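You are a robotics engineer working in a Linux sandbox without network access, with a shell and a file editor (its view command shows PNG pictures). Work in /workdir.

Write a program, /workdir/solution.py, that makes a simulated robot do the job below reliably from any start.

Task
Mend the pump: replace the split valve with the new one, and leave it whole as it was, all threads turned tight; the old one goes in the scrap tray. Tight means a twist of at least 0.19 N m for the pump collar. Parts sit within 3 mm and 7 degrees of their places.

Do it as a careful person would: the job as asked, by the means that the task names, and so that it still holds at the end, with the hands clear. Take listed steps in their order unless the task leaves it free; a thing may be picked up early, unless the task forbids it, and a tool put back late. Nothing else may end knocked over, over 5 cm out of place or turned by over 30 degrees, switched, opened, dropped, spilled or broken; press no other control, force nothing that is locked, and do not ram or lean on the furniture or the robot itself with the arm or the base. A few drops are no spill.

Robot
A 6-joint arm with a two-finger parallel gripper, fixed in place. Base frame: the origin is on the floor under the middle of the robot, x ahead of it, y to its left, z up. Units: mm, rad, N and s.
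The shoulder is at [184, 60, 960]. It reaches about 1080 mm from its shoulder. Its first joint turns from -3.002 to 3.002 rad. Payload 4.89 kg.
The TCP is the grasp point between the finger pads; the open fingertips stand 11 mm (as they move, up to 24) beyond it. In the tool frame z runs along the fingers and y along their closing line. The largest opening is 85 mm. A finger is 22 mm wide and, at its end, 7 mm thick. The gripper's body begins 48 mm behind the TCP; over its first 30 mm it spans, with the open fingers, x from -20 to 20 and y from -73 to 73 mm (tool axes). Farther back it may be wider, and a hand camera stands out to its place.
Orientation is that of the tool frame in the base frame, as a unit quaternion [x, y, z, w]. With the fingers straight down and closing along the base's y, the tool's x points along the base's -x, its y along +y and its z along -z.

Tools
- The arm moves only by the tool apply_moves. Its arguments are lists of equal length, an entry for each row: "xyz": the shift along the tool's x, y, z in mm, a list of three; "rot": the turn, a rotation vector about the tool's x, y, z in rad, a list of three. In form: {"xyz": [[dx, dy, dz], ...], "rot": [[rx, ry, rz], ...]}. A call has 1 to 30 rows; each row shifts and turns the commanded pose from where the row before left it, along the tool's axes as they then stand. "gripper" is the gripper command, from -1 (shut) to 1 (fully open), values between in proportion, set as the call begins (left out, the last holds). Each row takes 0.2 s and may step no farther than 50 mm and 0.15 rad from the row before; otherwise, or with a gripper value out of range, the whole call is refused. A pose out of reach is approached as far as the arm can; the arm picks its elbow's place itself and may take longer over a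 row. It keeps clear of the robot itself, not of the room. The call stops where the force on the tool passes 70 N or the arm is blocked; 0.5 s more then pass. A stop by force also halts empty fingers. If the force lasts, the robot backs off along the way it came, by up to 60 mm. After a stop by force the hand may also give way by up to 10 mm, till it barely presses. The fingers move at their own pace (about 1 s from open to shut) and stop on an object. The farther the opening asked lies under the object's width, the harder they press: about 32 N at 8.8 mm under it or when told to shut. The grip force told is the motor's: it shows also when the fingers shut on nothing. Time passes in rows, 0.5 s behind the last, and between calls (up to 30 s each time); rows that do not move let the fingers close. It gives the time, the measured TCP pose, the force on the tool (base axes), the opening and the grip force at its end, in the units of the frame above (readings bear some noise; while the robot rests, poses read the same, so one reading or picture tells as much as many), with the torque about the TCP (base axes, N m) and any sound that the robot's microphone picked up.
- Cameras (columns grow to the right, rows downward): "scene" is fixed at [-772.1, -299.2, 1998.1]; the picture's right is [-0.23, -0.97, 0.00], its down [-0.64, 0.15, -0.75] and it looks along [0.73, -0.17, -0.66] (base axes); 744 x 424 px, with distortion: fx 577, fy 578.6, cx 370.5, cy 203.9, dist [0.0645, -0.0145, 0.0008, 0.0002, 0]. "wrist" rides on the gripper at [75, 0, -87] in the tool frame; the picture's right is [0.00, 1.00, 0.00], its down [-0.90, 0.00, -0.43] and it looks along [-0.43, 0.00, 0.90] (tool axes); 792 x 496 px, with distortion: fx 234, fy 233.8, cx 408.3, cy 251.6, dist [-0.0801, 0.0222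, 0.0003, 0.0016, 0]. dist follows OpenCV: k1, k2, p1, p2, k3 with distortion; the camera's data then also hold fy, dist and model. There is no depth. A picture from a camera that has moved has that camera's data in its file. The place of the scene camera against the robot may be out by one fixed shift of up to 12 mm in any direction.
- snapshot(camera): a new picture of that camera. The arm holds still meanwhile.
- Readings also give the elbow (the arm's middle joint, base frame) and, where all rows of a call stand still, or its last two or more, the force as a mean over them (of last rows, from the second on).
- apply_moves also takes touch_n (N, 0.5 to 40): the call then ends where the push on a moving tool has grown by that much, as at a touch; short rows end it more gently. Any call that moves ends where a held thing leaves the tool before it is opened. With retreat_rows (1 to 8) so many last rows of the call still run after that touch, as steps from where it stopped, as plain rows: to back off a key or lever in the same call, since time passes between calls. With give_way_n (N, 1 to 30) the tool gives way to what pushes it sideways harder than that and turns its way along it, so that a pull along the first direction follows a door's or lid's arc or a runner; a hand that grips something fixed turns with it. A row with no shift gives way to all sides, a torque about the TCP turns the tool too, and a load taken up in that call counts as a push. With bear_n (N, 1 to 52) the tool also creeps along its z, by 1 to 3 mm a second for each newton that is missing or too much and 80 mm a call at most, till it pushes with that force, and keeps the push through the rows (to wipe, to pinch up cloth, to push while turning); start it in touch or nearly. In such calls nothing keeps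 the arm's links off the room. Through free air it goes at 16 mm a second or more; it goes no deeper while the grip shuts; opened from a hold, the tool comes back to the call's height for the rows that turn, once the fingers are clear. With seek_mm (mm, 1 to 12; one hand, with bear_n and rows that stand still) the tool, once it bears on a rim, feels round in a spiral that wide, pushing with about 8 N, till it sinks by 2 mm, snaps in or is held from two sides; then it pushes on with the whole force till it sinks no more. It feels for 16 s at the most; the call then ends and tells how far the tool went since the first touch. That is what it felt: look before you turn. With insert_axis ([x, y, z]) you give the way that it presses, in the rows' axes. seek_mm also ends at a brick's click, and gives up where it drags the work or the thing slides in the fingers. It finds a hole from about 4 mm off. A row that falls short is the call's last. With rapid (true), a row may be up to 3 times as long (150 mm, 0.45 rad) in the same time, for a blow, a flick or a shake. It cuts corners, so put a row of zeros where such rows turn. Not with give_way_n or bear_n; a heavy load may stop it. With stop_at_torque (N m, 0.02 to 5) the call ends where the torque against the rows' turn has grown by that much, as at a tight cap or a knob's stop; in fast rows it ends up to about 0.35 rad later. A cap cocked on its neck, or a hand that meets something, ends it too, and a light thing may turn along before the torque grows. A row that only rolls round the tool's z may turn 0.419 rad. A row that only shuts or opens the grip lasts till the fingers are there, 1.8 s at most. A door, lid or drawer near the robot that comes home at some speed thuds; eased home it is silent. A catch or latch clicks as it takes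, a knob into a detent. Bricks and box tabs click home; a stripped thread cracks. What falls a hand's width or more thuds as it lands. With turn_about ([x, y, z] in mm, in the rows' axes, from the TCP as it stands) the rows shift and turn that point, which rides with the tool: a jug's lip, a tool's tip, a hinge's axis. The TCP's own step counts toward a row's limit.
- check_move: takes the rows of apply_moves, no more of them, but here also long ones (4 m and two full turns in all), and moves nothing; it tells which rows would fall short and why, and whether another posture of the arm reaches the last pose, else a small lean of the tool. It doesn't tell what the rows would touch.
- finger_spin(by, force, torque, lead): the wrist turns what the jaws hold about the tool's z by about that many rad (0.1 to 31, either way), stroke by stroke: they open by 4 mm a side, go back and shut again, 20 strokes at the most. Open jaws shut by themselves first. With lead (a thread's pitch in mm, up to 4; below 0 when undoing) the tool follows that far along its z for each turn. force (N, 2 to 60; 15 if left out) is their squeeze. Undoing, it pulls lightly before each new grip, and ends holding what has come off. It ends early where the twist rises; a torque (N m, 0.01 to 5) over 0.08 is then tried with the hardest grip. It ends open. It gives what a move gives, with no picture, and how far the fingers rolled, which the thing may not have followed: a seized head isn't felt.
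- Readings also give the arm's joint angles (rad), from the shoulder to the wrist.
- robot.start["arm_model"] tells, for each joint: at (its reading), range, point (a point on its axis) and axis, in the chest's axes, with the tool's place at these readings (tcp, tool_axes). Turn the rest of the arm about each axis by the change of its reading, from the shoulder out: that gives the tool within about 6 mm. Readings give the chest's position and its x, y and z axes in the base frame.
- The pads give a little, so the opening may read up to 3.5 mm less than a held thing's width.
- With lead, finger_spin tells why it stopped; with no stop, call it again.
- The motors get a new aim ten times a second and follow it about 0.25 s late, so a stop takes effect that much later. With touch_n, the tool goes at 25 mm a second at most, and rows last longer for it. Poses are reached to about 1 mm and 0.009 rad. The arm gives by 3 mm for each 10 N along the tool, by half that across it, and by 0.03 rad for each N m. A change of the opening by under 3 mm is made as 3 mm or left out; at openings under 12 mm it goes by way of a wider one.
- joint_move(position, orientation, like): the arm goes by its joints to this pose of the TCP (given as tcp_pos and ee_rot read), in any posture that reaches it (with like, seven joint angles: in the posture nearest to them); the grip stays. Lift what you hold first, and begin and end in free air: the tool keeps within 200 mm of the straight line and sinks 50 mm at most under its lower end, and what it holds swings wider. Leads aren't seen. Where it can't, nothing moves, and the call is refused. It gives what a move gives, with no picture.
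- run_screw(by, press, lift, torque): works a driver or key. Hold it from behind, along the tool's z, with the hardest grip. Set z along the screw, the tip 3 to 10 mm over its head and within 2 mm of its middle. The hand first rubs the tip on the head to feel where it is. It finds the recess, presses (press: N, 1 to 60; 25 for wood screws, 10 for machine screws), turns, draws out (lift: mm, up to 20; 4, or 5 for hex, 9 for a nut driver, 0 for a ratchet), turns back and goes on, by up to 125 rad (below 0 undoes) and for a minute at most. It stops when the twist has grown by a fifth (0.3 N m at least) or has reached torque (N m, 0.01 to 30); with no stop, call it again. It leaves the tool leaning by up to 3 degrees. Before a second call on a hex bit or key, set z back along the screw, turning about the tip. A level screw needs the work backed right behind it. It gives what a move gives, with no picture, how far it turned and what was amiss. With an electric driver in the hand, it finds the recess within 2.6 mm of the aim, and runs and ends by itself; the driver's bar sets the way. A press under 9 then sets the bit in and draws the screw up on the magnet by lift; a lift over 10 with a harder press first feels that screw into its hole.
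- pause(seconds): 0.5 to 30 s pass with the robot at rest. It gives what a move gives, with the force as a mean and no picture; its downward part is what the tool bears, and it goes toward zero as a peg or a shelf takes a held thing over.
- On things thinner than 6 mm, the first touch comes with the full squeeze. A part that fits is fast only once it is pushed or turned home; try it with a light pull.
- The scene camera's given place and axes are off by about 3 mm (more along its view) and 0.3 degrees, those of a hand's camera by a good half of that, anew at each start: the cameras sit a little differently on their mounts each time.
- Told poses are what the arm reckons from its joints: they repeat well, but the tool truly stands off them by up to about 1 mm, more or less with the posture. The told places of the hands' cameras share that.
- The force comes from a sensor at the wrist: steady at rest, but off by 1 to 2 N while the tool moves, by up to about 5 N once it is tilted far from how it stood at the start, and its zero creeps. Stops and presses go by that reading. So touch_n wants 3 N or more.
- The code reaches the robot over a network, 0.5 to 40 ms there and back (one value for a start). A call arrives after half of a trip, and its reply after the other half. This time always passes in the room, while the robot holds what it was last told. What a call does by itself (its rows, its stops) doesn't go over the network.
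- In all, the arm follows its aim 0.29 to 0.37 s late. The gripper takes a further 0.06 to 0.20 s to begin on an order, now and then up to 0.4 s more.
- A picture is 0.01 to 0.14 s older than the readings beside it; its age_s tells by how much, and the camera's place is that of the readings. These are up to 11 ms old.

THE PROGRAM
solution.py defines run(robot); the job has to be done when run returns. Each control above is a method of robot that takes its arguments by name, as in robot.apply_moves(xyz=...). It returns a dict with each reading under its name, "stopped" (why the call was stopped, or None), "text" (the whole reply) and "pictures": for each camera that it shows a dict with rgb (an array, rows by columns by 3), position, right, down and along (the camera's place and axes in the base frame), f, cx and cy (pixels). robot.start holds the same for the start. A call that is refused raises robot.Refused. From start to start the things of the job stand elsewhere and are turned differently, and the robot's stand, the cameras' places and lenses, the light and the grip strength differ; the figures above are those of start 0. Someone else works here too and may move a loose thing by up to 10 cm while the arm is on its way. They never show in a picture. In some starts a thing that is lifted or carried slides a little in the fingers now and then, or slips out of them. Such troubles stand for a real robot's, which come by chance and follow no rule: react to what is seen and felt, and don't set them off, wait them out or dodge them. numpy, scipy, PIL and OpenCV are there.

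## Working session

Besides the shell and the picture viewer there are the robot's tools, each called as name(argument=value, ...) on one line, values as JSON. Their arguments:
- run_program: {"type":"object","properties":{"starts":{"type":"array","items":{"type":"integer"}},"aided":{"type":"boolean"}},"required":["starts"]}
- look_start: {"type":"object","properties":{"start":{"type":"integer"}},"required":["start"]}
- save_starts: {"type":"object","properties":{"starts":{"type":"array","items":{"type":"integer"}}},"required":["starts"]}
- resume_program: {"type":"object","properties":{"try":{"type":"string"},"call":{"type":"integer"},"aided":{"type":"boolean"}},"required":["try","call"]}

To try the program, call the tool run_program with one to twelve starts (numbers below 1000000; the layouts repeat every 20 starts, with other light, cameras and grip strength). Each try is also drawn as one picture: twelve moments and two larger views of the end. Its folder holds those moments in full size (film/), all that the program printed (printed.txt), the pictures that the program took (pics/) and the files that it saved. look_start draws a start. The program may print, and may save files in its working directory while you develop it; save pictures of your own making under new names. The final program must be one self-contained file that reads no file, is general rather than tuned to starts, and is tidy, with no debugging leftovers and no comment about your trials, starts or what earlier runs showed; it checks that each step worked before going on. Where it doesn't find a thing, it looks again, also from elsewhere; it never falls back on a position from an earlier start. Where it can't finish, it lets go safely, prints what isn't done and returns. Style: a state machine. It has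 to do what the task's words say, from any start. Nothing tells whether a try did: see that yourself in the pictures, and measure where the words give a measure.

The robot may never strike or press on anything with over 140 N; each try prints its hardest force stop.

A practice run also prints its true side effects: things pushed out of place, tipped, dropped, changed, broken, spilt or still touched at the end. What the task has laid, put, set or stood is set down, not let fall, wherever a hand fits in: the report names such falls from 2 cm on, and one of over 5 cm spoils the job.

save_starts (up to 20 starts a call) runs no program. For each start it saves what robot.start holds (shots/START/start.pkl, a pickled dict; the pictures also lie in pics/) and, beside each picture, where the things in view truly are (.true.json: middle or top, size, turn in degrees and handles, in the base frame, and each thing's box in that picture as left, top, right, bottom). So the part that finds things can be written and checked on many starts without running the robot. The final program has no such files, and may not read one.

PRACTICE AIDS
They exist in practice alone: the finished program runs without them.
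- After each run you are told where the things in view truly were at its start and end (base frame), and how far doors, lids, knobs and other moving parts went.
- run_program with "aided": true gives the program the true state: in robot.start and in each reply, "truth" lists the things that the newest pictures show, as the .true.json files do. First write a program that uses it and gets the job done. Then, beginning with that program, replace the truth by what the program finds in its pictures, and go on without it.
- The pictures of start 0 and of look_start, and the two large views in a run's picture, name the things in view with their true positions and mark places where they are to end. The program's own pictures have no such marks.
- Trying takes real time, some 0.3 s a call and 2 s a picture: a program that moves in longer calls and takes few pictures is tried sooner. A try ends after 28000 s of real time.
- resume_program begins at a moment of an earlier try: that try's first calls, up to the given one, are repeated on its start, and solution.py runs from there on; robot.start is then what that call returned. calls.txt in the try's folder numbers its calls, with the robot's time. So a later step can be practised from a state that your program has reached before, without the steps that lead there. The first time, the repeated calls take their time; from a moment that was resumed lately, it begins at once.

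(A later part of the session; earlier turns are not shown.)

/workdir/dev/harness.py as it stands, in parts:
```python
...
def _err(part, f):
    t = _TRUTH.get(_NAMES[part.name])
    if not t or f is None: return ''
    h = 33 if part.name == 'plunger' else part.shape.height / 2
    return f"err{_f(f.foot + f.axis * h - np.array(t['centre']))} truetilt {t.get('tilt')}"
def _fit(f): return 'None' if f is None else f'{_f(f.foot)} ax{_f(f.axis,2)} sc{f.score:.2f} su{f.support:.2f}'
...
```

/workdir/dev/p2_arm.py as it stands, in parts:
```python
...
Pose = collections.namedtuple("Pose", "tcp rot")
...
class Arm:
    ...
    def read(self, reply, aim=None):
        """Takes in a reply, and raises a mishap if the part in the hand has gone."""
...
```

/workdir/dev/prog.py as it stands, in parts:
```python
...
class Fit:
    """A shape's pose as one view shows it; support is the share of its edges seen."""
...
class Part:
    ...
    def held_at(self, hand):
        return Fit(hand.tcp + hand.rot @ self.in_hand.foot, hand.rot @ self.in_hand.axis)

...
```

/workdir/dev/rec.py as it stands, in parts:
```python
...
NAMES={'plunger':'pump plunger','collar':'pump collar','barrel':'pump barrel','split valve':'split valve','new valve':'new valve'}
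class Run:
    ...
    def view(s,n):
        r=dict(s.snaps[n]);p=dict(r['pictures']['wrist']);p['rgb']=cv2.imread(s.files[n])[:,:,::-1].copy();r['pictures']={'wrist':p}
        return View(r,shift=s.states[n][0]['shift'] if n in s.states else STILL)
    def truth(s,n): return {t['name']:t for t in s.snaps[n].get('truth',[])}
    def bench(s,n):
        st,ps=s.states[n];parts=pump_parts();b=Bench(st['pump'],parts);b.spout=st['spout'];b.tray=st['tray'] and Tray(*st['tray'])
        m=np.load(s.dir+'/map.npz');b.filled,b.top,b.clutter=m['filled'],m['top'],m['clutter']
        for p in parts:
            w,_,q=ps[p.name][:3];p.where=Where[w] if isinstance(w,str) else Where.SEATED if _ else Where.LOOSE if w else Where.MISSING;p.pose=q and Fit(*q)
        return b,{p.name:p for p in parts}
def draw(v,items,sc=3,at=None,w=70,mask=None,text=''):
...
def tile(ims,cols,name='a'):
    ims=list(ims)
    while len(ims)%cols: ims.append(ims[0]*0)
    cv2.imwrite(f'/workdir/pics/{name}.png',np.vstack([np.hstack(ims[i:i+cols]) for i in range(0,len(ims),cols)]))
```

View /workdir/pics/a.png

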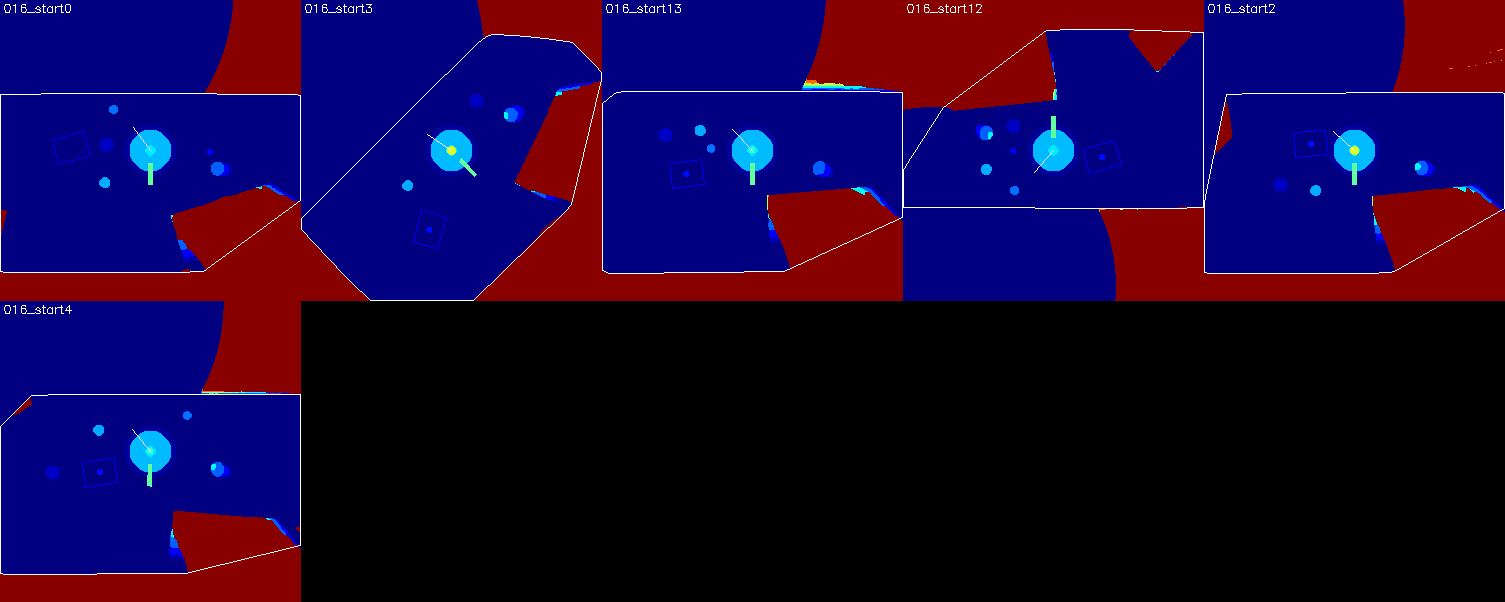

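```bash
cd /workdir; for s in 3 13 12 2 4; do echo == $s; grep -E '^(M|V (tight|collar h|rearr|grip))|seek|finge' runs/016_start$s/log.txt | sed -E 's/was \(.*\) d \(/d (/; s/truetilt/tt/g; s/\{.force.: 30, //' | cut -c1-175; done
```

```text
== 3
V grip @25 plunger d (-0.3 0.0 -0.3) dtilt (-0.2) prior err(0.7 0.2 -1.3) tt 0 now err(0.9 -0.2 -1.0) tt 0
 37 t131 finge 0 'by': -12, 'lead': -2.0} (647.0 -405.8 860.4) j-2.57 F(-0 0 0) Tz-0.01 op65.3 0.1 fingers rolled: -12.008 strokes: 6
 38 t179 finge 0 'by': -12, 'lead': -2.0} (647.3 -406.0 868.3) j-2.57 F(-0 0 -1) Tz-0.01 op52.0 24.8 fingers rolled: -9.425 strokes: 4 stopped: it has come off its thread and 
V grip @42 collar d (0.0 -0.0 0.3) dtilt (0.0) prior err(-0.0 0.6 0.4) tt 1 now err(-0.0 0.6 0.1) tt 1
V grip @56 barrel d (0.2 0.0 0.1) dtilt (-0.4) prior err(0.8 -0.6 -0.8) tt 0 now err(0.8 -0.6 -0.9) tt 0
V grip @75 split valve d (-0.3 -0.0 -0.4) dtilt (-0.8) prior err(0.7 -0.3 -0.7) tt 1 now err(1.1 -0.5 -0.3) tt 1
V grip @97 new valve d (0.7 -0.0 -0.0) dtilt (-1.5) prior err(0.7 -0.4 0.1) tt 0 now err(0.5 -0.2 0.1) tt 0
 100 t304 apply 5 {'bear_n': 8, 'seek_mm': 4} (647.9 -407.8 864.5) j0.06 F(-2 6 6) Tz0.01 op19.2 24.6 the tool went since the first touch: [1.6, -1.2, -0.3]
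M BARREL_ON @120 the barrel slipped out of the fingers
V rearrange (Grasp(across=array([-0.23971021,  0.97084449, -0.        ]), tilt=-0.61, bite=np.float64(9.887735251251444)), 'upright') 1.7s
V grip @145 barrel d (6.1 0.0 2.0) dtilt (1.2) prior err(-12.6 -4.6 1.8) tt 4 now err(-6.6 -3.0 6.0) tt 4
V grip @166 barrel d (0.5 0.0 -0.0) dtilt (-0.4) prior err(0.3 -0.1 -0.3) tt 0 now err(0.1 0.1 -0.3) tt 0
V grip @186 collar d (-0.3 0.0 -0.0) dtilt (0.9) prior err(0.6 0.3 0.2) tt 1 now err(0.7 0.2 0.2) tt 1
 190 t516 finge 0 'by': 24, 'lead': 2.0, 'torque': 0.36} (647.7 -406.9 858.8) j2.61 F(-0 0 -0) Tz-0.03 op65.3 0.0 fingers rolled: 18.326 strokes: 7
V tight True
V collar height 88.32
V grip @213 plunger d (0.8 -0.0 -0.2) dtilt (-0.7) prior err(0.2 -0.1 -0.5) tt 1 now err(-0.1 0.2 -0.2) tt 1
== 13
V grip @25 plunger d (-0.1 0.0 -0.2) dtilt (-0.1) prior err(0.5 0.1 -1.5) tt 0 now err(0.5 -0.1 -1.3) tt 0
 37 t131 finge 0 'by': -12, 'lead': -2.0} (620.0 -644.5 860.5) j-2.57 F(-0 0 0) Tz-0.02 op64.9 0.1 fingers rolled: -12.008 strokes: 6
 38 t178 finge 0 'by': -12, 'lead': -2.0} (620.0 -644.0 869.3) j-2.57 F(-0 -0 -0) Tz-0.04 op52.0 33.8 fingers rolled: -9.425 strokes: 4 stopped: it has come off its thread and
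V grip @42 collar d (-0.6 0.0 -0.1) dtilt (0.8) prior err(-0.1 1.0 1.7) tt 0 now err(-0.1 0.5 1.8) tt 0
V grip @57 barrel d (0.2 0.0 -0.2) dtilt (-0.6) prior err(-0.7 0.4 0.2) tt 0 now err(-0.7 0.3 0.4) tt 0
V grip @75 split valve d (-0.1 0.0 -1.1) dtilt (-1.7) prior err(-0.4 -0.1 -0.3) tt 1 now err(-0.2 -0.7 0.8) tt 1
V grip @97 new valve d (0.6 0.0 0.1) dtilt (-1.7) prior err(0.2 -0.9 -0.2) tt 1 now err(0.1 -0.8 -0.3) tt 1
V grip @119 barrel d (0.6 -0.0 -0.3) dtilt (-0.7) prior err(-0.4 -0.4 0.4) tt 0 now err(-0.5 -0.2 0.7) tt 0
V grip @139 collar d (-0.2 -0.0 -0.3) dtilt (1.4) prior err(0.1 -0.0 -0.5) tt 0 now err(0.1 -0.0 -0.2) tt 0
 143 t404 finge 0 'by': 24, 'lead': 2.0, 'torque': 0.36} (619.7 -644.4 858.2) j2.66 F(-0 0 1) Tz-0.03 op64.9 0.1 fingers rolled: 18.326 strokes: 7
V tight False
 148 t432 finge 0 'by': 24, 'lead': 2.0, 'torque': 0.36} (619.9 -644.6 858.4) j0.83 F(-0 0 0) Tz-0.01 op64.9 0.1 fingers rolled: 0.157 strokes: 2 stopped: the twist at the wri
V tight True
V collar height 88.12
V grip @171 plunger d (0.4 0.0 -0.3) dtilt (-0.2) prior err(-0.3 0.0 -0.6) tt 0 now err(-0.4 0.3 -0.3) tt 0
== 12
V grip @25 plunger d (-0.2 0.0 -0.4) dtilt (-0.3) prior err(-0.1 -0.8 -1.8) tt 0 now err(0.2 -0.5 -1.4) tt 0
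 37 t135 finge 0 'by': -12, 'lead': -2.0} (529.6 544.7 861.2) j-2.57 F(0 -0 0) Tz-0.03 op64.4 0.1 fingers rolled: -12.008 strokes: 6
 38 t184 finge 0 'by': -12, 'lead': -2.0} (530.0 544.7 869.2) j-2.57 F(0 -0 -0) Tz-0.03 op51.1 33.4 fingers rolled: -9.425 strokes: 4 stopped: it has come off its thread and i
V grip @43 collar d (-0.1 0.0 1.1) dtilt (0.0) prior err(-0.0 -0.7 2.5) tt 1 now err(-0.0 -0.6 1.4) tt 1
M BARREL_OFF @56 the barrel slipped out of the fingers
V grip @93 barrel d (1.2 0.0 -1.1) dtilt (-0.8) prior err(0.4 0.0 -0.2) tt 0 now err(-0.3 -0.4 0.9) tt 0
V grip @117 split valve d (-3.3 -0.0 2.5) dtilt (9.1) prior err(1.5 0.7 -0.9) tt 13 now err(2.1 1.0 -3.6) tt 13
V grip @143 new valve d (0.3 0.0 -0.2) dtilt (-1.1) prior err(0.7 0.2 -0.3) tt 0 now err(0.7 0.3 -0.1) tt 0
 146 t384 apply 5 {'bear_n': 8, 'seek_mm': 4} (530.8 546.6 865.0) j-0.12 F(-0 -1 2) Tz0.00 op18.7 34.0 the tool went since the first touch: [0.7, 1.6, -0.1] stopped in row 5: 
V grip @166 barrel d (2.0 0.0 -1.0) dtilt (-1.1) prior err(-0.2 -0.1 -0.4) tt 0 now err(-1.2 -1.0 0.6) tt 0
V grip @188 collar d (-0.1 0.0 0.0) dtilt (0.9) prior err(-0.0 -0.1 -0.6) tt 0 now err(-0.0 -0.1 -0.6) tt 0
 192 t514 finge 0 'by': 24, 'lead': 2.0, 'torque': 0.36} (530.3 543.6 857.1) j2.67 F(0 -0 0) Tz-0.01 op74.9 0.0 fingers rolled: 15.359 strokes: 6
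V tight False
 198 t558 finge 0 'by': 24, 'lead': 2.0, 'torque': 0.36} (530.2 544.6 856.5) j-0.36 F(0 -1 0) Tz-0.02 op64.0 0.1 fingers rolled: 2.985 strokes: 4 stopped: the twist at the wri
V tight False
 203 t577 finge 0 'by': 24, 'lead': 2.0, 'torque': 0.36} (529.7 544.6 857.0) j0.08 F(0 -0 1) Tz-0.01 op64.7 0.1 fingers rolled: 0.0 strokes: 2 stopped: the twist at the wrist 
V tight True
V collar height 88.22
V grip @226 plunger d (0.5 0.0 -0.1) dtilt (-0.3) prior err(0.1 0.1 -0.2) tt 0 now err(-0.2 -0.1 -0.1) tt 0
== 2
V grip @26 plunger d (0.5 0.0 0.1) dtilt (-0.1) prior err(-0.6 -0.3 -1.2) tt 0 now err(-0.7 0.1 -1.3) tt 0
 37 t134 finge 0 'by': -12, 'lead': -2.0} (569.8 -495.1 860.4) j-2.56 F(-0 -0 -0) Tz0.00 op65.3 0.1 fingers rolled: -12.008 strokes: 6
 38 t183 finge 0 'by': -12, 'lead': -2.0} (570.1 -495.3 868.3) j-2.56 F(-0 -0 -1) Tz0.00 op52.0 28.1 fingers rolled: -9.425 strokes: 4 stopped: it has come off its thread and 
V grip @43 collar d (-0.1 0.0 0.1) dtilt (0.4) prior err(-0.5 0.6 1.1) tt 1 now err(-0.5 0.5 1.0) tt 1
V grip @58 barrel d (0.3 0.0 -0.1) dtilt (-0.4) prior err(-0.5 -0.4 -0.6) tt 0 now err(-0.5 -0.3 -0.5) tt 0
V grip @76 split valve d (-0.4 -0.0 -1.0) dtilt (-1.2) prior err(0.2 -0.8 -1.2) tt 0 now err(0.4 -1.5 -0.2) tt 0
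V grip @97 new valve d (0.5 0.0 -0.2) dtilt (-1.7) prior err(0.4 -1.2 -1.2) tt 1 now err(0.4 -1.2 -1.0) tt 1
M BARREL_ON @116 the barrel slipped out of the fingers
V grip @136 barrel d (0.9 -0.0 0.3) dtilt (-0.5) prior err(-0.2 -1.4 0.3) tt 0 now err(-0.5 -0.9 -0.0) tt 0
M COLLAR_ON @148 the collar is not where it was
V grip @169 collar d (-0.5 0.0 -0.7) dtilt (1.4) prior err(0.2 -0.9 -0.6) tt 1 now err(0.3 -1.1 0.1) tt 1
 173 t488 finge 0 'by': 24, 'lead': 2.0, 'torque': 0.36} (569.4 -494.7 857.5) j2.71 F(0 -1 -1) Tz0.00 op64.8 0.1 fingers rolled: 18.326 strokes: 7
V tight True
V collar height 87.92
V grip @195 plunger d (0.6 0.0 -0.1) dtilt (-0.5) prior err(-0.1 -0.4 -0.4) tt 0 now err(-0.3 -0.1 -0.3) tt 0
== 4
V grip @25 plunger d (0.2 0.0 -0.1) dtilt (-0.1) prior err(-0.4 -0.1 -2.9) tt 0 now err(-0.5 -0.0 -2.8) tt 0
 36 t133 finge 0 'by': -12, 'lead': -2.0} (519.5 -594.4 859.4) j-2.58 F(0 0 -0) Tz0.01 op65.2 0.0 fingers rolled: -12.008 strokes: 6
 37 t182 finge 0 'by': -12, 'lead': -2.0} (519.4 -594.6 867.6) j-2.58 F(0 -1 -1) Tz0.01 op52.0 26.6 fingers rolled: -9.425 strokes: 4 stopped: it has come off its thread and i
V grip @42 collar d (-0.9 -0.0 -0.9) dtilt (0.0) prior err(-0.5 0.3 0.1) tt 1 now err(-0.5 -0.6 1.0) tt 1
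M BARREL_OFF @56 the barrel slipped out of the fingers
V grip @75 barrel d (0.0 0.0 -0.2) dtilt (-0.3) prior err(-0.2 -0.6 -0.1) tt 0 now err(-0.1 -0.7 0.1) tt 0
V grip @92 split valve d (-0.5 -0.0 -0.9) dtilt (-2.3) prior err(-0.5 -0.4 -0.1) tt 1 now err(-0.2 -1.6 0.7) tt 1
V grip @113 new valve d (0.1 -0.0 -0.7) dtilt (-1.8) prior err(0.5 -0.9 -0.4) tt 0 now err(0.7 -1.3 0.3) tt 0
V grip @134 barrel d (0.2 0.0 -0.0) dtilt (-0.3) prior err(0.4 -0.7 0.2) tt 0 now err(0.4 -0.7 0.2) tt 0
M COLLAR_ON @146 the collar is not where it was
V grip @167 collar d (-0.4 0.0 -0.7) dtilt (0.5) prior err(0.1 0.1 -0.2) tt 0 now err(0.3 -0.1 0.5) tt 0
 171 t482 finge 0 'by': 24, 'lead': 2.0, 'torque': 0.36} (519.8 -595.5 859.2) j2.56 F(-0 0 0) Tz-0.01 op75.6 0.0 fingers rolled: 18.326 strokes: 7
V tight True
V collar height 88.42
V grip @194 plunger d (0.2 0.0 -0.1) dtilt (-0.3) prior err(0.2 -0.6 0.7) tt 1 now err(0.2 -0.6 0.8) tt 1
```

```bash
cd /workdir; sed -n '/^S TIGHTEN/,$p' runs/016_start13/log.txt | cut -c1-200
```

```text
S TIGHTEN
 143 t404 finge 0 {'force': 30, 'by': 24, 'lead': 2.0, 'torque': 0.36} (619.7 -644.4 858.2) j2.66 F(-0 0 1) Tz-0.03 op64.9 0.1 fingers rolled: 18.326 strokes: 7
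 144 t409 apply 23  (620.2 -644.7 858.3) j0.00 F(-0 0 0) Tz-0.05 op64.9 0.0
 145 t410 apply 1 {'gripper': -1.0} (619.9 -644.9 858.4) j0.00 F(0 -0 1) Tz-0.05 op52.0 34.6
 146 t418 apply 26 {'stop_at_torque': 0.3} (619.9 -644.9 858.3) j0.50 F(-0 0 1) Tz0.15 op52.0 34.3
 147 t418 apply 1 {'gripper': 0.53} (619.9 -644.9 858.3) j0.50 F(-0 0 1) Tz-0.05 op64.9 0.1
V tight False
 148 t432 finge 0 {'force': 30, 'by': 24, 'lead': 2.0, 'torque': 0.36} (619.9 -644.6 858.4) j0.83 F(-0 0 0) Tz-0.01 op64.9 0.1 fingers rolled: 0.157 strokes: 2 stopped: the twist at the wrist rose to 
 149 t434 apply 9  (618.8 -645.1 858.9) j0.00 F(-0 0 1) Tz-0.01 op64.9 0.0
 150 t436 apply 1 {'gripper': -1.0} (619.6 -644.6 859.0) j0.00 F(2 2 3) Tz-0.02 op50.3 34.5
 151 t437 apply 26 {'stop_at_torque': 0.3} (619.6 -644.6 859.0) j0.02 F(0 1 1) Tz-0.27 op50.3 34.9 stopped in row 3: the torque grew by the amount asked; the commanded pose is now the measured one
 152 t438 apply 1 {'gripper': 0.53} (619.4 -644.7 858.7) j0.01 F(-0 -0 0) Tz-0.04 op65.6 0.0
V tight True
 153 t439 apply 2  (619.7 -644.9 886.1) j-0.01 F(-0 -0 1) Tz-0.04 op65.6 0.1
 154 t440 apply 1 {'gripper': -0.11} (619.7 -645.0 886.2) j-0.01 F(0 -0 1) Tz-0.04 op37.7 0.1
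 155 t443 apply 14 {'touch_n': 4.0} (619.4 -645.2 869.8) j-0.01 F(-0 0 1) Tz-0.01 op37.7 0.0 stopped in row 10: touch
V collar height 88.12
 156 t444 apply 3  (619.5 -645.1 939.3) j0.00 F(-0 0 1) Tz-0.03 op37.7 0.0
S PLUNGER_IN
 157 t446 apply 8  (409.9 -565.3 940.1) j0.00 F(-0 0 1) Tz-0.02 op37.7 0.1
 158 t448 apply 2  (410.0 -565.1 910.3) j0.00 F(-0 -0 0) Tz-0.02 op37.7 0.2
V confirm @159 plunger OK (409.6 -565.0 739.9) ax(0.00 -0.00 1.00) sc2.17 su0.92 col0.81 err(-1.3 -0.1 -0.1) truetilt 0 0.1s
 160 t449 apply 1 {'gripper': 0.25} (410.0 -565.1 910.4) j0.00 F(-1 0 1) Tz-0.05 op53.7 0.0
 161 t450 apply 3  (410.1 -565.1 910.4) j0.08 F(-0 0 1) Tz-0.02 op53.7 0.0
 162 t451 apply 3  (410.0 -565.2 866.1) j0.09 F(-0 0 0) Tz-0.04 op53.7 0.0
V confirm @163 plunger OK (409.8 -565.0 739.9) ax(0.00 -0.00 1.00) sc1.99 su0.89 col0.78 err(-1.1 -0.1 -0.1) truetilt 0 0.1s
 164 t454 apply 10 {'touch_n': 6} (410.0 -564.7 821.7) j0.09 F(0 -0 0) Tz-0.01 op53.7 0.1
V confirm @165 plunger OK (410.0 -565.4 739.9) ax(0.00 -0.00 1.00) sc2.02 su0.91 col0.74 err(-0.9 -0.5 -0.1) truetilt 0 0.2s
 166 t455 apply 2  (410.6 -565.4 821.6) j0.09 F(-0 -0 1) Tz-0.01 op53.7 0.0
 167 t457 apply 1 {'gripper': -1.0} (410.6 -565.4 821.8) j0.09 F(0 -0 2) Tz0.00 op39.4 35.0
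 168 t458 apply 4 {'touch_n': 20} (410.3 -565.4 834.1) j0.09 F(-0 0 0) Tz-0.04 op39.4 35.1
 169 t461 apply 9  (409.7 -565.4 994.4) j0.09 F(-0 0 -1) Tz-0.04 op39.4 34.7
 170 t464 apply 14  (618.8 -645.0 995.3) j0.04 F(-1 0 0) Tz-0.04 op39.4 35.0
V grip @171 plunger was (-0.0 -0.0 81.9) d (0.4 0.0 -0.3) dtilt (-0.2) prior err(-0.3 0.0 -0.6) truetilt 0 now err(-0.4 0.3 -0.3) truetilt 0
 172 t466 apply 2  (618.9 -645.6 994.3) j0.03 F(-0 -0 0) Tz-0.03 op39.4 34.8
 173 t469 apply 19 {'touch_n': 4.0} (618.9 -645.9 952.9) j0.03 F(0 -1 1) Tz-0.01 op39.4 34.7 stopped in row 16: touch
 174 t470 apply 1 {'gripper': 0.25} (618.9 -645.9 952.8) j0.03 F(0 -0 1) Tz-0.02 op53.7 0.1
 175 t472 apply 4  (619.0 -645.6 996.3) j0.03 F(0 -0 1) Tz-0.04 op53.7 0.0
V confirm @176 plunger OK (618.4 -646.1 871.1) ax(0.00 0.00 1.00) sc2.49 su1.00 col0.93 err(-0.6 -0.1 0.1) truetilt 0 0.2s
S CHECK
 177 t474 apply 10  (357.0 -738.7 996.6) j0.01 F(-0 -0 1) Tz-0.04 op53.7 0.1
 178 t476 apply 4  (357.2 -739.2 909.4) j0.00 F(-0 -0 1) Tz0.00 op53.7 0.1
V tray (357.0 -737.3 739.9) [359.0, -739.0, 744.0]
V confirm @179 split valve OK (355.6 -738.6 743.9) ax(-0.00 -0.00 1.00) sc1.98 su1.00 col0.86 err(-1.5 0.4 -0.1) truetilt 0 0.2s
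 180 t478 apply 4  (357.2 -738.6 1025.8) j0.00 F(-0 0 0) Tz-0.05 op53.7 0.1
 181 t480 apply 10  (618.7 -644.2 1026.2) j0.00 F(-0 -0 0) Tz-0.05 op53.7 0.1
```

```bash
cd /workdir; sed -n '/^ 96 /,/^ 106 /p' runs/016_start3/log.txt | cut -c1-330; echo; sed -n '/^ 142 /,/^ 152 /p' runs/016_start12/log.txt | cut -c1-330; echo;  sed -n '/^ 198 /,/^ 203 /p' runs/016_start12/log.txt | cut -c1-200; echo; sed -n '/^ 118 /,/^ 152 /p' runs/016_start3/log.txt | cut -c1-200
```

```text
 96 t283 apply 21  (646.5 -405.9 889.3) j-0.00 F(-0 0 -0) Tz0.00 op19.2 24.5
V grip @97 new valve was (-0.6 0.0 40.2) d (0.7 -0.0 -0.0) dtilt (-1.5) prior err(0.7 -0.4 0.1) truetilt 0 now err(0.5 -0.2 0.1) truetilt 0
 98 t285 apply 2  (646.0 -406.9 889.4) j-0.01 F(-0 0 -0) Tz0.00 op19.2 25.5
 99 t286 apply 14 {'touch_n': 4.0} (646.3 -406.6 875.1) j-0.01 F(0 -1 -1) Tz0.00 op19.2 25.2 stopped in row 7: touch
 100 t304 apply 5 {'bear_n': 8, 'seek_mm': 4} (647.9 -407.8 864.5) j0.06 F(-2 6 6) Tz0.01 op19.2 24.6 the tool went since the first touch: [1.6, -1.2, -0.3]
 101 t305 apply 5 {'touch_n': 4.0} (647.6 -408.1 864.5) j0.04 F(0 3 2) Tz0.01 op19.2 24.9 stopped in row 2: touch
 102 t307 apply 1 {'gripper': -0.22} (647.0 -409.4 864.8) j0.04 F(-1 0 0) Tz-0.02 op32.8 0.1
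 103 t308 apply 4  (647.2 -409.5 907.0) j0.04 F(-0 -0 -0) Tz-0.02 op32.8 0.0
V confirm @104 new valve OK (645.4 -406.3 825.5) ax(0.00 0.00 1.00) sc1.93 su1.00 col0.81 err(-1.6 0.7 0.5) truetilt 0 0.2s
S BARREL_ON
 105 t309 apply 2  (647.0 -409.5 910.0) j0.04 F(-0 -0 -0) Tz-0.02 op32.8 0.0
 106 t313 apply 12  (391.7 -663.5 911.9) j-0.00 F(-0 0 -0) Tz-0.01 op32.8 0.0

 142 t373 apply 11  (529.9 544.5 889.0) j-0.11 F(-0 -0 0) Tz-0.02 op18.7 33.5
V grip @143 new valve was (0.3 -0.0 40.3) d (0.3 0.0 -0.2) dtilt (-1.1) prior err(0.7 0.2 -0.3) truetilt 0 now err(0.7 0.3 -0.1) truetilt 0
 144 t374 apply 2  (529.6 544.2 888.7) j-0.11 F(-0 -1 0) Tz-0.03 op18.7 33.6
 145 t376 apply 13 {'touch_n': 4.0} (529.7 544.8 875.1) j-0.11 F(-0 -0 0) Tz-0.02 op18.7 33.7 stopped in row 7: touch
 146 t384 apply 5 {'bear_n': 8, 'seek_mm': 4} (530.8 546.6 865.0) j-0.12 F(-0 -1 2) Tz0.00 op18.7 34.0 the tool went since the first touch: [0.7, 1.6, -0.1] stopped in row 5: it sank and bears again, or is held from two sides; the commanded pose is now the measured one
 147 t385 apply 6 {'touch_n': 4.0} (530.8 546.5 865.0) j-0.12 F(0 0 1) Tz-0.01 op18.7 33.7 stopped in row 3: touch
 148 t387 apply 1 {'gripper': -0.22} (530.8 546.5 865.0) j-0.12 F(-0 -0 0) Tz-0.02 op32.4 0.0
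 149 t388 apply 4  (531.5 545.9 907.2) j-0.12 F(0 -0 -0) Tz-0.02 op32.4 0.0
V confirm @150 new valve OK (527.8 543.9 826.3) ax(0.00 0.00 1.00) sc1.83 su0.91 col0.78 err(-3.2 -1.1 1.3) truetilt 0 0.2s
S BARREL_ON
 151 t390 apply 2  (531.6 546.1 910.0) j-0.12 F(-0 -0 0) Tz-0.02 op32.4 0.0
 152 t392 apply 8  (373.7 385.5 909.2) j0.00 F(0 -0 1) Tz-0.01 op32.4 0.0

 198 t558 finge 0 {'force': 30, 'by': 24, 'lead': 2.0, 'torque': 0.36} (530.2 544.6 856.5) j-0.36 F(0 -1 0) Tz-0.02 op64.0 0.1 fingers rolled: 2.985 strokes: 4 stopped: the twist at the wrist rose to 
 199 t560 apply 5  (529.3 545.0 856.5) j0.00 F(0 -1 0) Tz0.00 op64.0 0.1
 200 t562 apply 1 {'gripper': -1.0} (529.7 544.6 856.7) j0.00 F(0 -0 1) Tz0.00 op51.5 33.1
 201 t563 apply 26 {'stop_at_torque': 0.3} (529.7 544.6 856.7) j0.01 F(0 -1 1) Tz-0.02 op51.5 33.2 stopped in row 3: the torque grew by the amount asked; the commanded pose is now the measured one
 202 t564 apply 1 {'gripper': 0.53} (529.7 544.6 856.7) j0.01 F(0 -1 0) Tz0.00 op65.5 0.0
V tight False
 203 t577 finge 0 {'force': 30, 'by': 24, 'lead': 2.0, 'torque': 0.36} (529.7 544.6 857.0) j0.08 F(0 -0 1) Tz-0.01 op64.7 0.1 fingers rolled: 0.0 strokes: 2 stopped: the twist at the wrist rose to the

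 118 t326 apply 4 {'touch_n': 20} (391.3 -663.4 809.7) j0.02 F(-0 0 -2) Tz-0.02 op30.0 25.0
 119 t328 apply 7  (391.2 -663.1 897.5) j0.02 F(-0 0 -0) Tz-0.04 op0.0 19.4 stopped in row 5: the held thing left the tool; the commanded pose is now the measured one
 120 t329 apply 1 {'gripper': 0.22} (391.2 -663.1 897.4) j0.02 F(-0 0 -0) Tz-0.03 op52.0 0.0
M BARREL_ON @120 the barrel slipped out of the fingers
 121 t334 apply 20 {'touch_n': 15} (391.4 -662.7 988.5) j0.02 F(-0 0 -1) Tz-0.02 op52.0 0.1
S BARREL_ON
 122 t335 apply 3  (391.4 -662.7 988.4) j0.00 F(-0 0 -0) Tz-0.01 op52.0 0.0
 123 t336 apply 3  (391.6 -663.5 909.0) j0.00 F(-0 0 0) Tz-0.01 op52.0 0.0
V search @124 barrel OK (566.3 -738.2 763.4) ax(-0.89 0.46 -0.07) sc1.10 su0.64 col0.31 err(195.9 -48.6 4.0) truetilt 94 2.8s
 125 t342 apply 8  (538.2 -723.1 909.1) j0.60 F(-1 0 0) Tz-0.02 op52.0 0.2
 126 t342 apply 2  (538.0 -724.3 879.4) j0.60 F(-0 -0 0) Tz0.00 op52.0 0.1
V search @127 barrel NO None col0.00  0.0s
 128 t344 apply 4  (538.2 -723.9 1000.0) j0.60 F(-1 -0 -0) Tz-0.02 op52.0 0.1
 129 t346 apply 9  (333.0 -546.2 999.5) j0.00 F(-0 -0 0) Tz-0.01 op52.0 0.0
V search @130 barrel OK (369.6 -658.5 759.4) ax(-0.98 -0.20 -0.07) sc1.23 su0.74 col0.45 err(-3.7 10.0 -0.0) truetilt 94 2.0s
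 131 t351 apply 8  (338.3 -664.8 999.2) j0.61 F(-1 0 -0) Tz-0.02 op52.0 0.0
 132 t352 apply 4  (338.3 -664.7 879.5) j0.60 F(-0 -0 0) Tz0.00 op52.0 0.1
V search @133 barrel OK (373.2 -667.2 759.4) ax(-0.97 -0.24 -0.07) sc1.22 su0.82 col0.71 err(0.2 0.1 -0.0) truetilt 94 1.5s
V rearrange (Grasp(across=array([-0.23971021,  0.97084449, -0.        ]), tilt=-0.61, bite=np.float64(9.887735251251444)), 'upright') 1.7s
 134 t361 apply 26  (328.5 -678.5 879.7) j-1.87 F(0 -1 -1) Tz0.05 op52.0 0.1
 135 t363 apply 3  (329.1 -678.2 826.3) j-1.87 F(0 -1 -1) Tz0.08 op52.0 0.2
V confirm @136 barrel OK (372.5 -668.5 759.4) ax(-0.97 -0.23 -0.07) sc1.72 su0.88 col0.73 err(-0.6 -1.0 -0.0) truetilt 94 0.3s
 137 t364 apply 2  (328.6 -679.6 826.6) j-1.86 F(0 -1 -1) Tz0.08 op52.0 0.1
 138 t367 apply 13 {'touch_n': 6} (328.2 -679.7 768.3) j-1.86 F(0 -2 -1) Tz0.14 op52.0 0.1
V confirm @139 barrel OK (372.5 -668.2 759.4) ax(-0.97 -0.23 -0.07) sc1.90 su0.95 col0.80 err(-0.6 -0.6 -0.0) truetilt 94 0.3s
 140 t369 apply 2  (327.6 -678.8 768.4) j-1.86 F(-0 -2 -1) Tz0.13 op52.0 0.0
 141 t370 apply 1 {'gripper': -1.0} (327.5 -678.9 768.2) j-1.86 F(0 -2 -1) Tz0.11 op30.0 24.8
 142 t372 apply 4 {'touch_n': 20} (327.6 -679.1 780.9) j-1.86 F(-0 -1 0) Tz0.08 op29.2 24.8
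 143 t373 apply 3  (328.0 -678.8 810.1) j-1.86 F(-0 -2 -3) Tz0.08 op29.2 24.4
 144 t379 apply 29  (379.5 -666.8 809.2) j1.05 F(0 -2 -2) Tz0.26 op29.2 25.0
V grip @145 barrel was (-32.9 -0.0 33.6) d (6.1 0.0 2.0) dtilt (1.2) prior err(-12.6 -4.6 1.8) truetilt 4 now err(-6.6 -3.0 6.0) truetilt 4
 146 t381 apply 2  (372.6 -668.4 804.7) j0.99 F(0 -2 -2) Tz0.24 op29.2 24.8
 147 t383 apply 17 {'touch_n': 4.0} (372.9 -668.1 786.2) j0.99 F(0 -2 -2) Tz0.23 op29.2 25.0 stopped in row 10: touch
 148 t385 apply 1 {'gripper': 0.22} (372.9 -668.1 786.2) j0.99 F(1 -2 -1) Tz0.25 op52.8 0.0
 149 t386 apply 6  (372.8 -667.9 848.0) j0.99 F(0 -2 -1) Tz0.25 op52.4 0.1
V confirm @150 barrel OK (397.4 -661.8 739.6) ax(-0.00 -0.00 1.00) sc1.72 su0.93 col0.81 err(-0.7 -0.9 -0.4) truetilt 0 0.1s
 151 t388 apply 3  (372.9 -668.2 909.9) j0.99 F(0 -2 -1) Tz0.25 op52.4 0.0
 152 t392 apply 18  (397.6 -661.8 910.5) j0.00 F(-1 -0 0) Tz-0.01 op52.4 0.1
```

```bash
cd /workdir/dev; cat > t1.py <<'E'
exec(open('rec.py').read())
ims=[]
for name,n in (('016_start3',145),('016_start12',117),('016_start12',166),('016_start12',143),('016_start12',188),('016_start12',226)):
    r=Run(name);v=r.view(n);pn,(f,a,sh)=r.grips[n];b,ps=r.bench(n);p=ps[pn];p.in_hand=Fit(f,a)
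    e=p.held_at(Pose(v.tcp,v.rot));print(r.truth(n)[NAMES[pn]])
    ims.append(draw(v,[(p.shape,e)],sc=3,at=e.foot+e.axis*p.shape.height*.6,w=75,mask=v.clear,text=f'{name} {n}'))
tile(ims,3)
E
python3 t1.py
```

```text
{'name': 'pump barrel', 'centre': [404.0, -659.0, 794.0], 'size': [39.0, 39.0, 64.0], 'yaw': 0.0, 'tilt': 4, 'foot_top_z': [761.0, 828.0]}
{'name': 'split valve', 'centre': [722.0, 519.0, 774.0], 'size': [20.0, 20.0, 34.0], 'yaw': -15.0, 'tilt': 13, 'foot_top_z': [754.0, 794.0]}
{'name': 'pump barrel', 'centre': [531.0, 545.0, 903.0], 'size': [39.0, 39.0, 64.0], 'yaw': -1.0, 'tilt': 0, 'foot_top_z': [871.0, 935.0]}
{'name': 'new valve', 'centre': [529.0, 544.0, 866.0], 'size': [20.0, 20.0, 34.0], 'yaw': 125.0, 'tilt': 0, 'foot_top_z': [849.0, 883.0]}
{'name': 'pump collar', 'centre': [530.0, 545.0, 923.0], 'size': [52.0, 52.0, 19.0], 'yaw': 2.0, 'tilt': 0, 'foot_top_z': [913.0, 932.0]}
{'name': 'pump plunger', 'centre': [530.0, 544.0, 946.0], 'size': [29.0, 29.0, 66.0], 'yaw': 0.0, 'tilt': 0, 'foot_top_z': [913.0, 979.0]}
```

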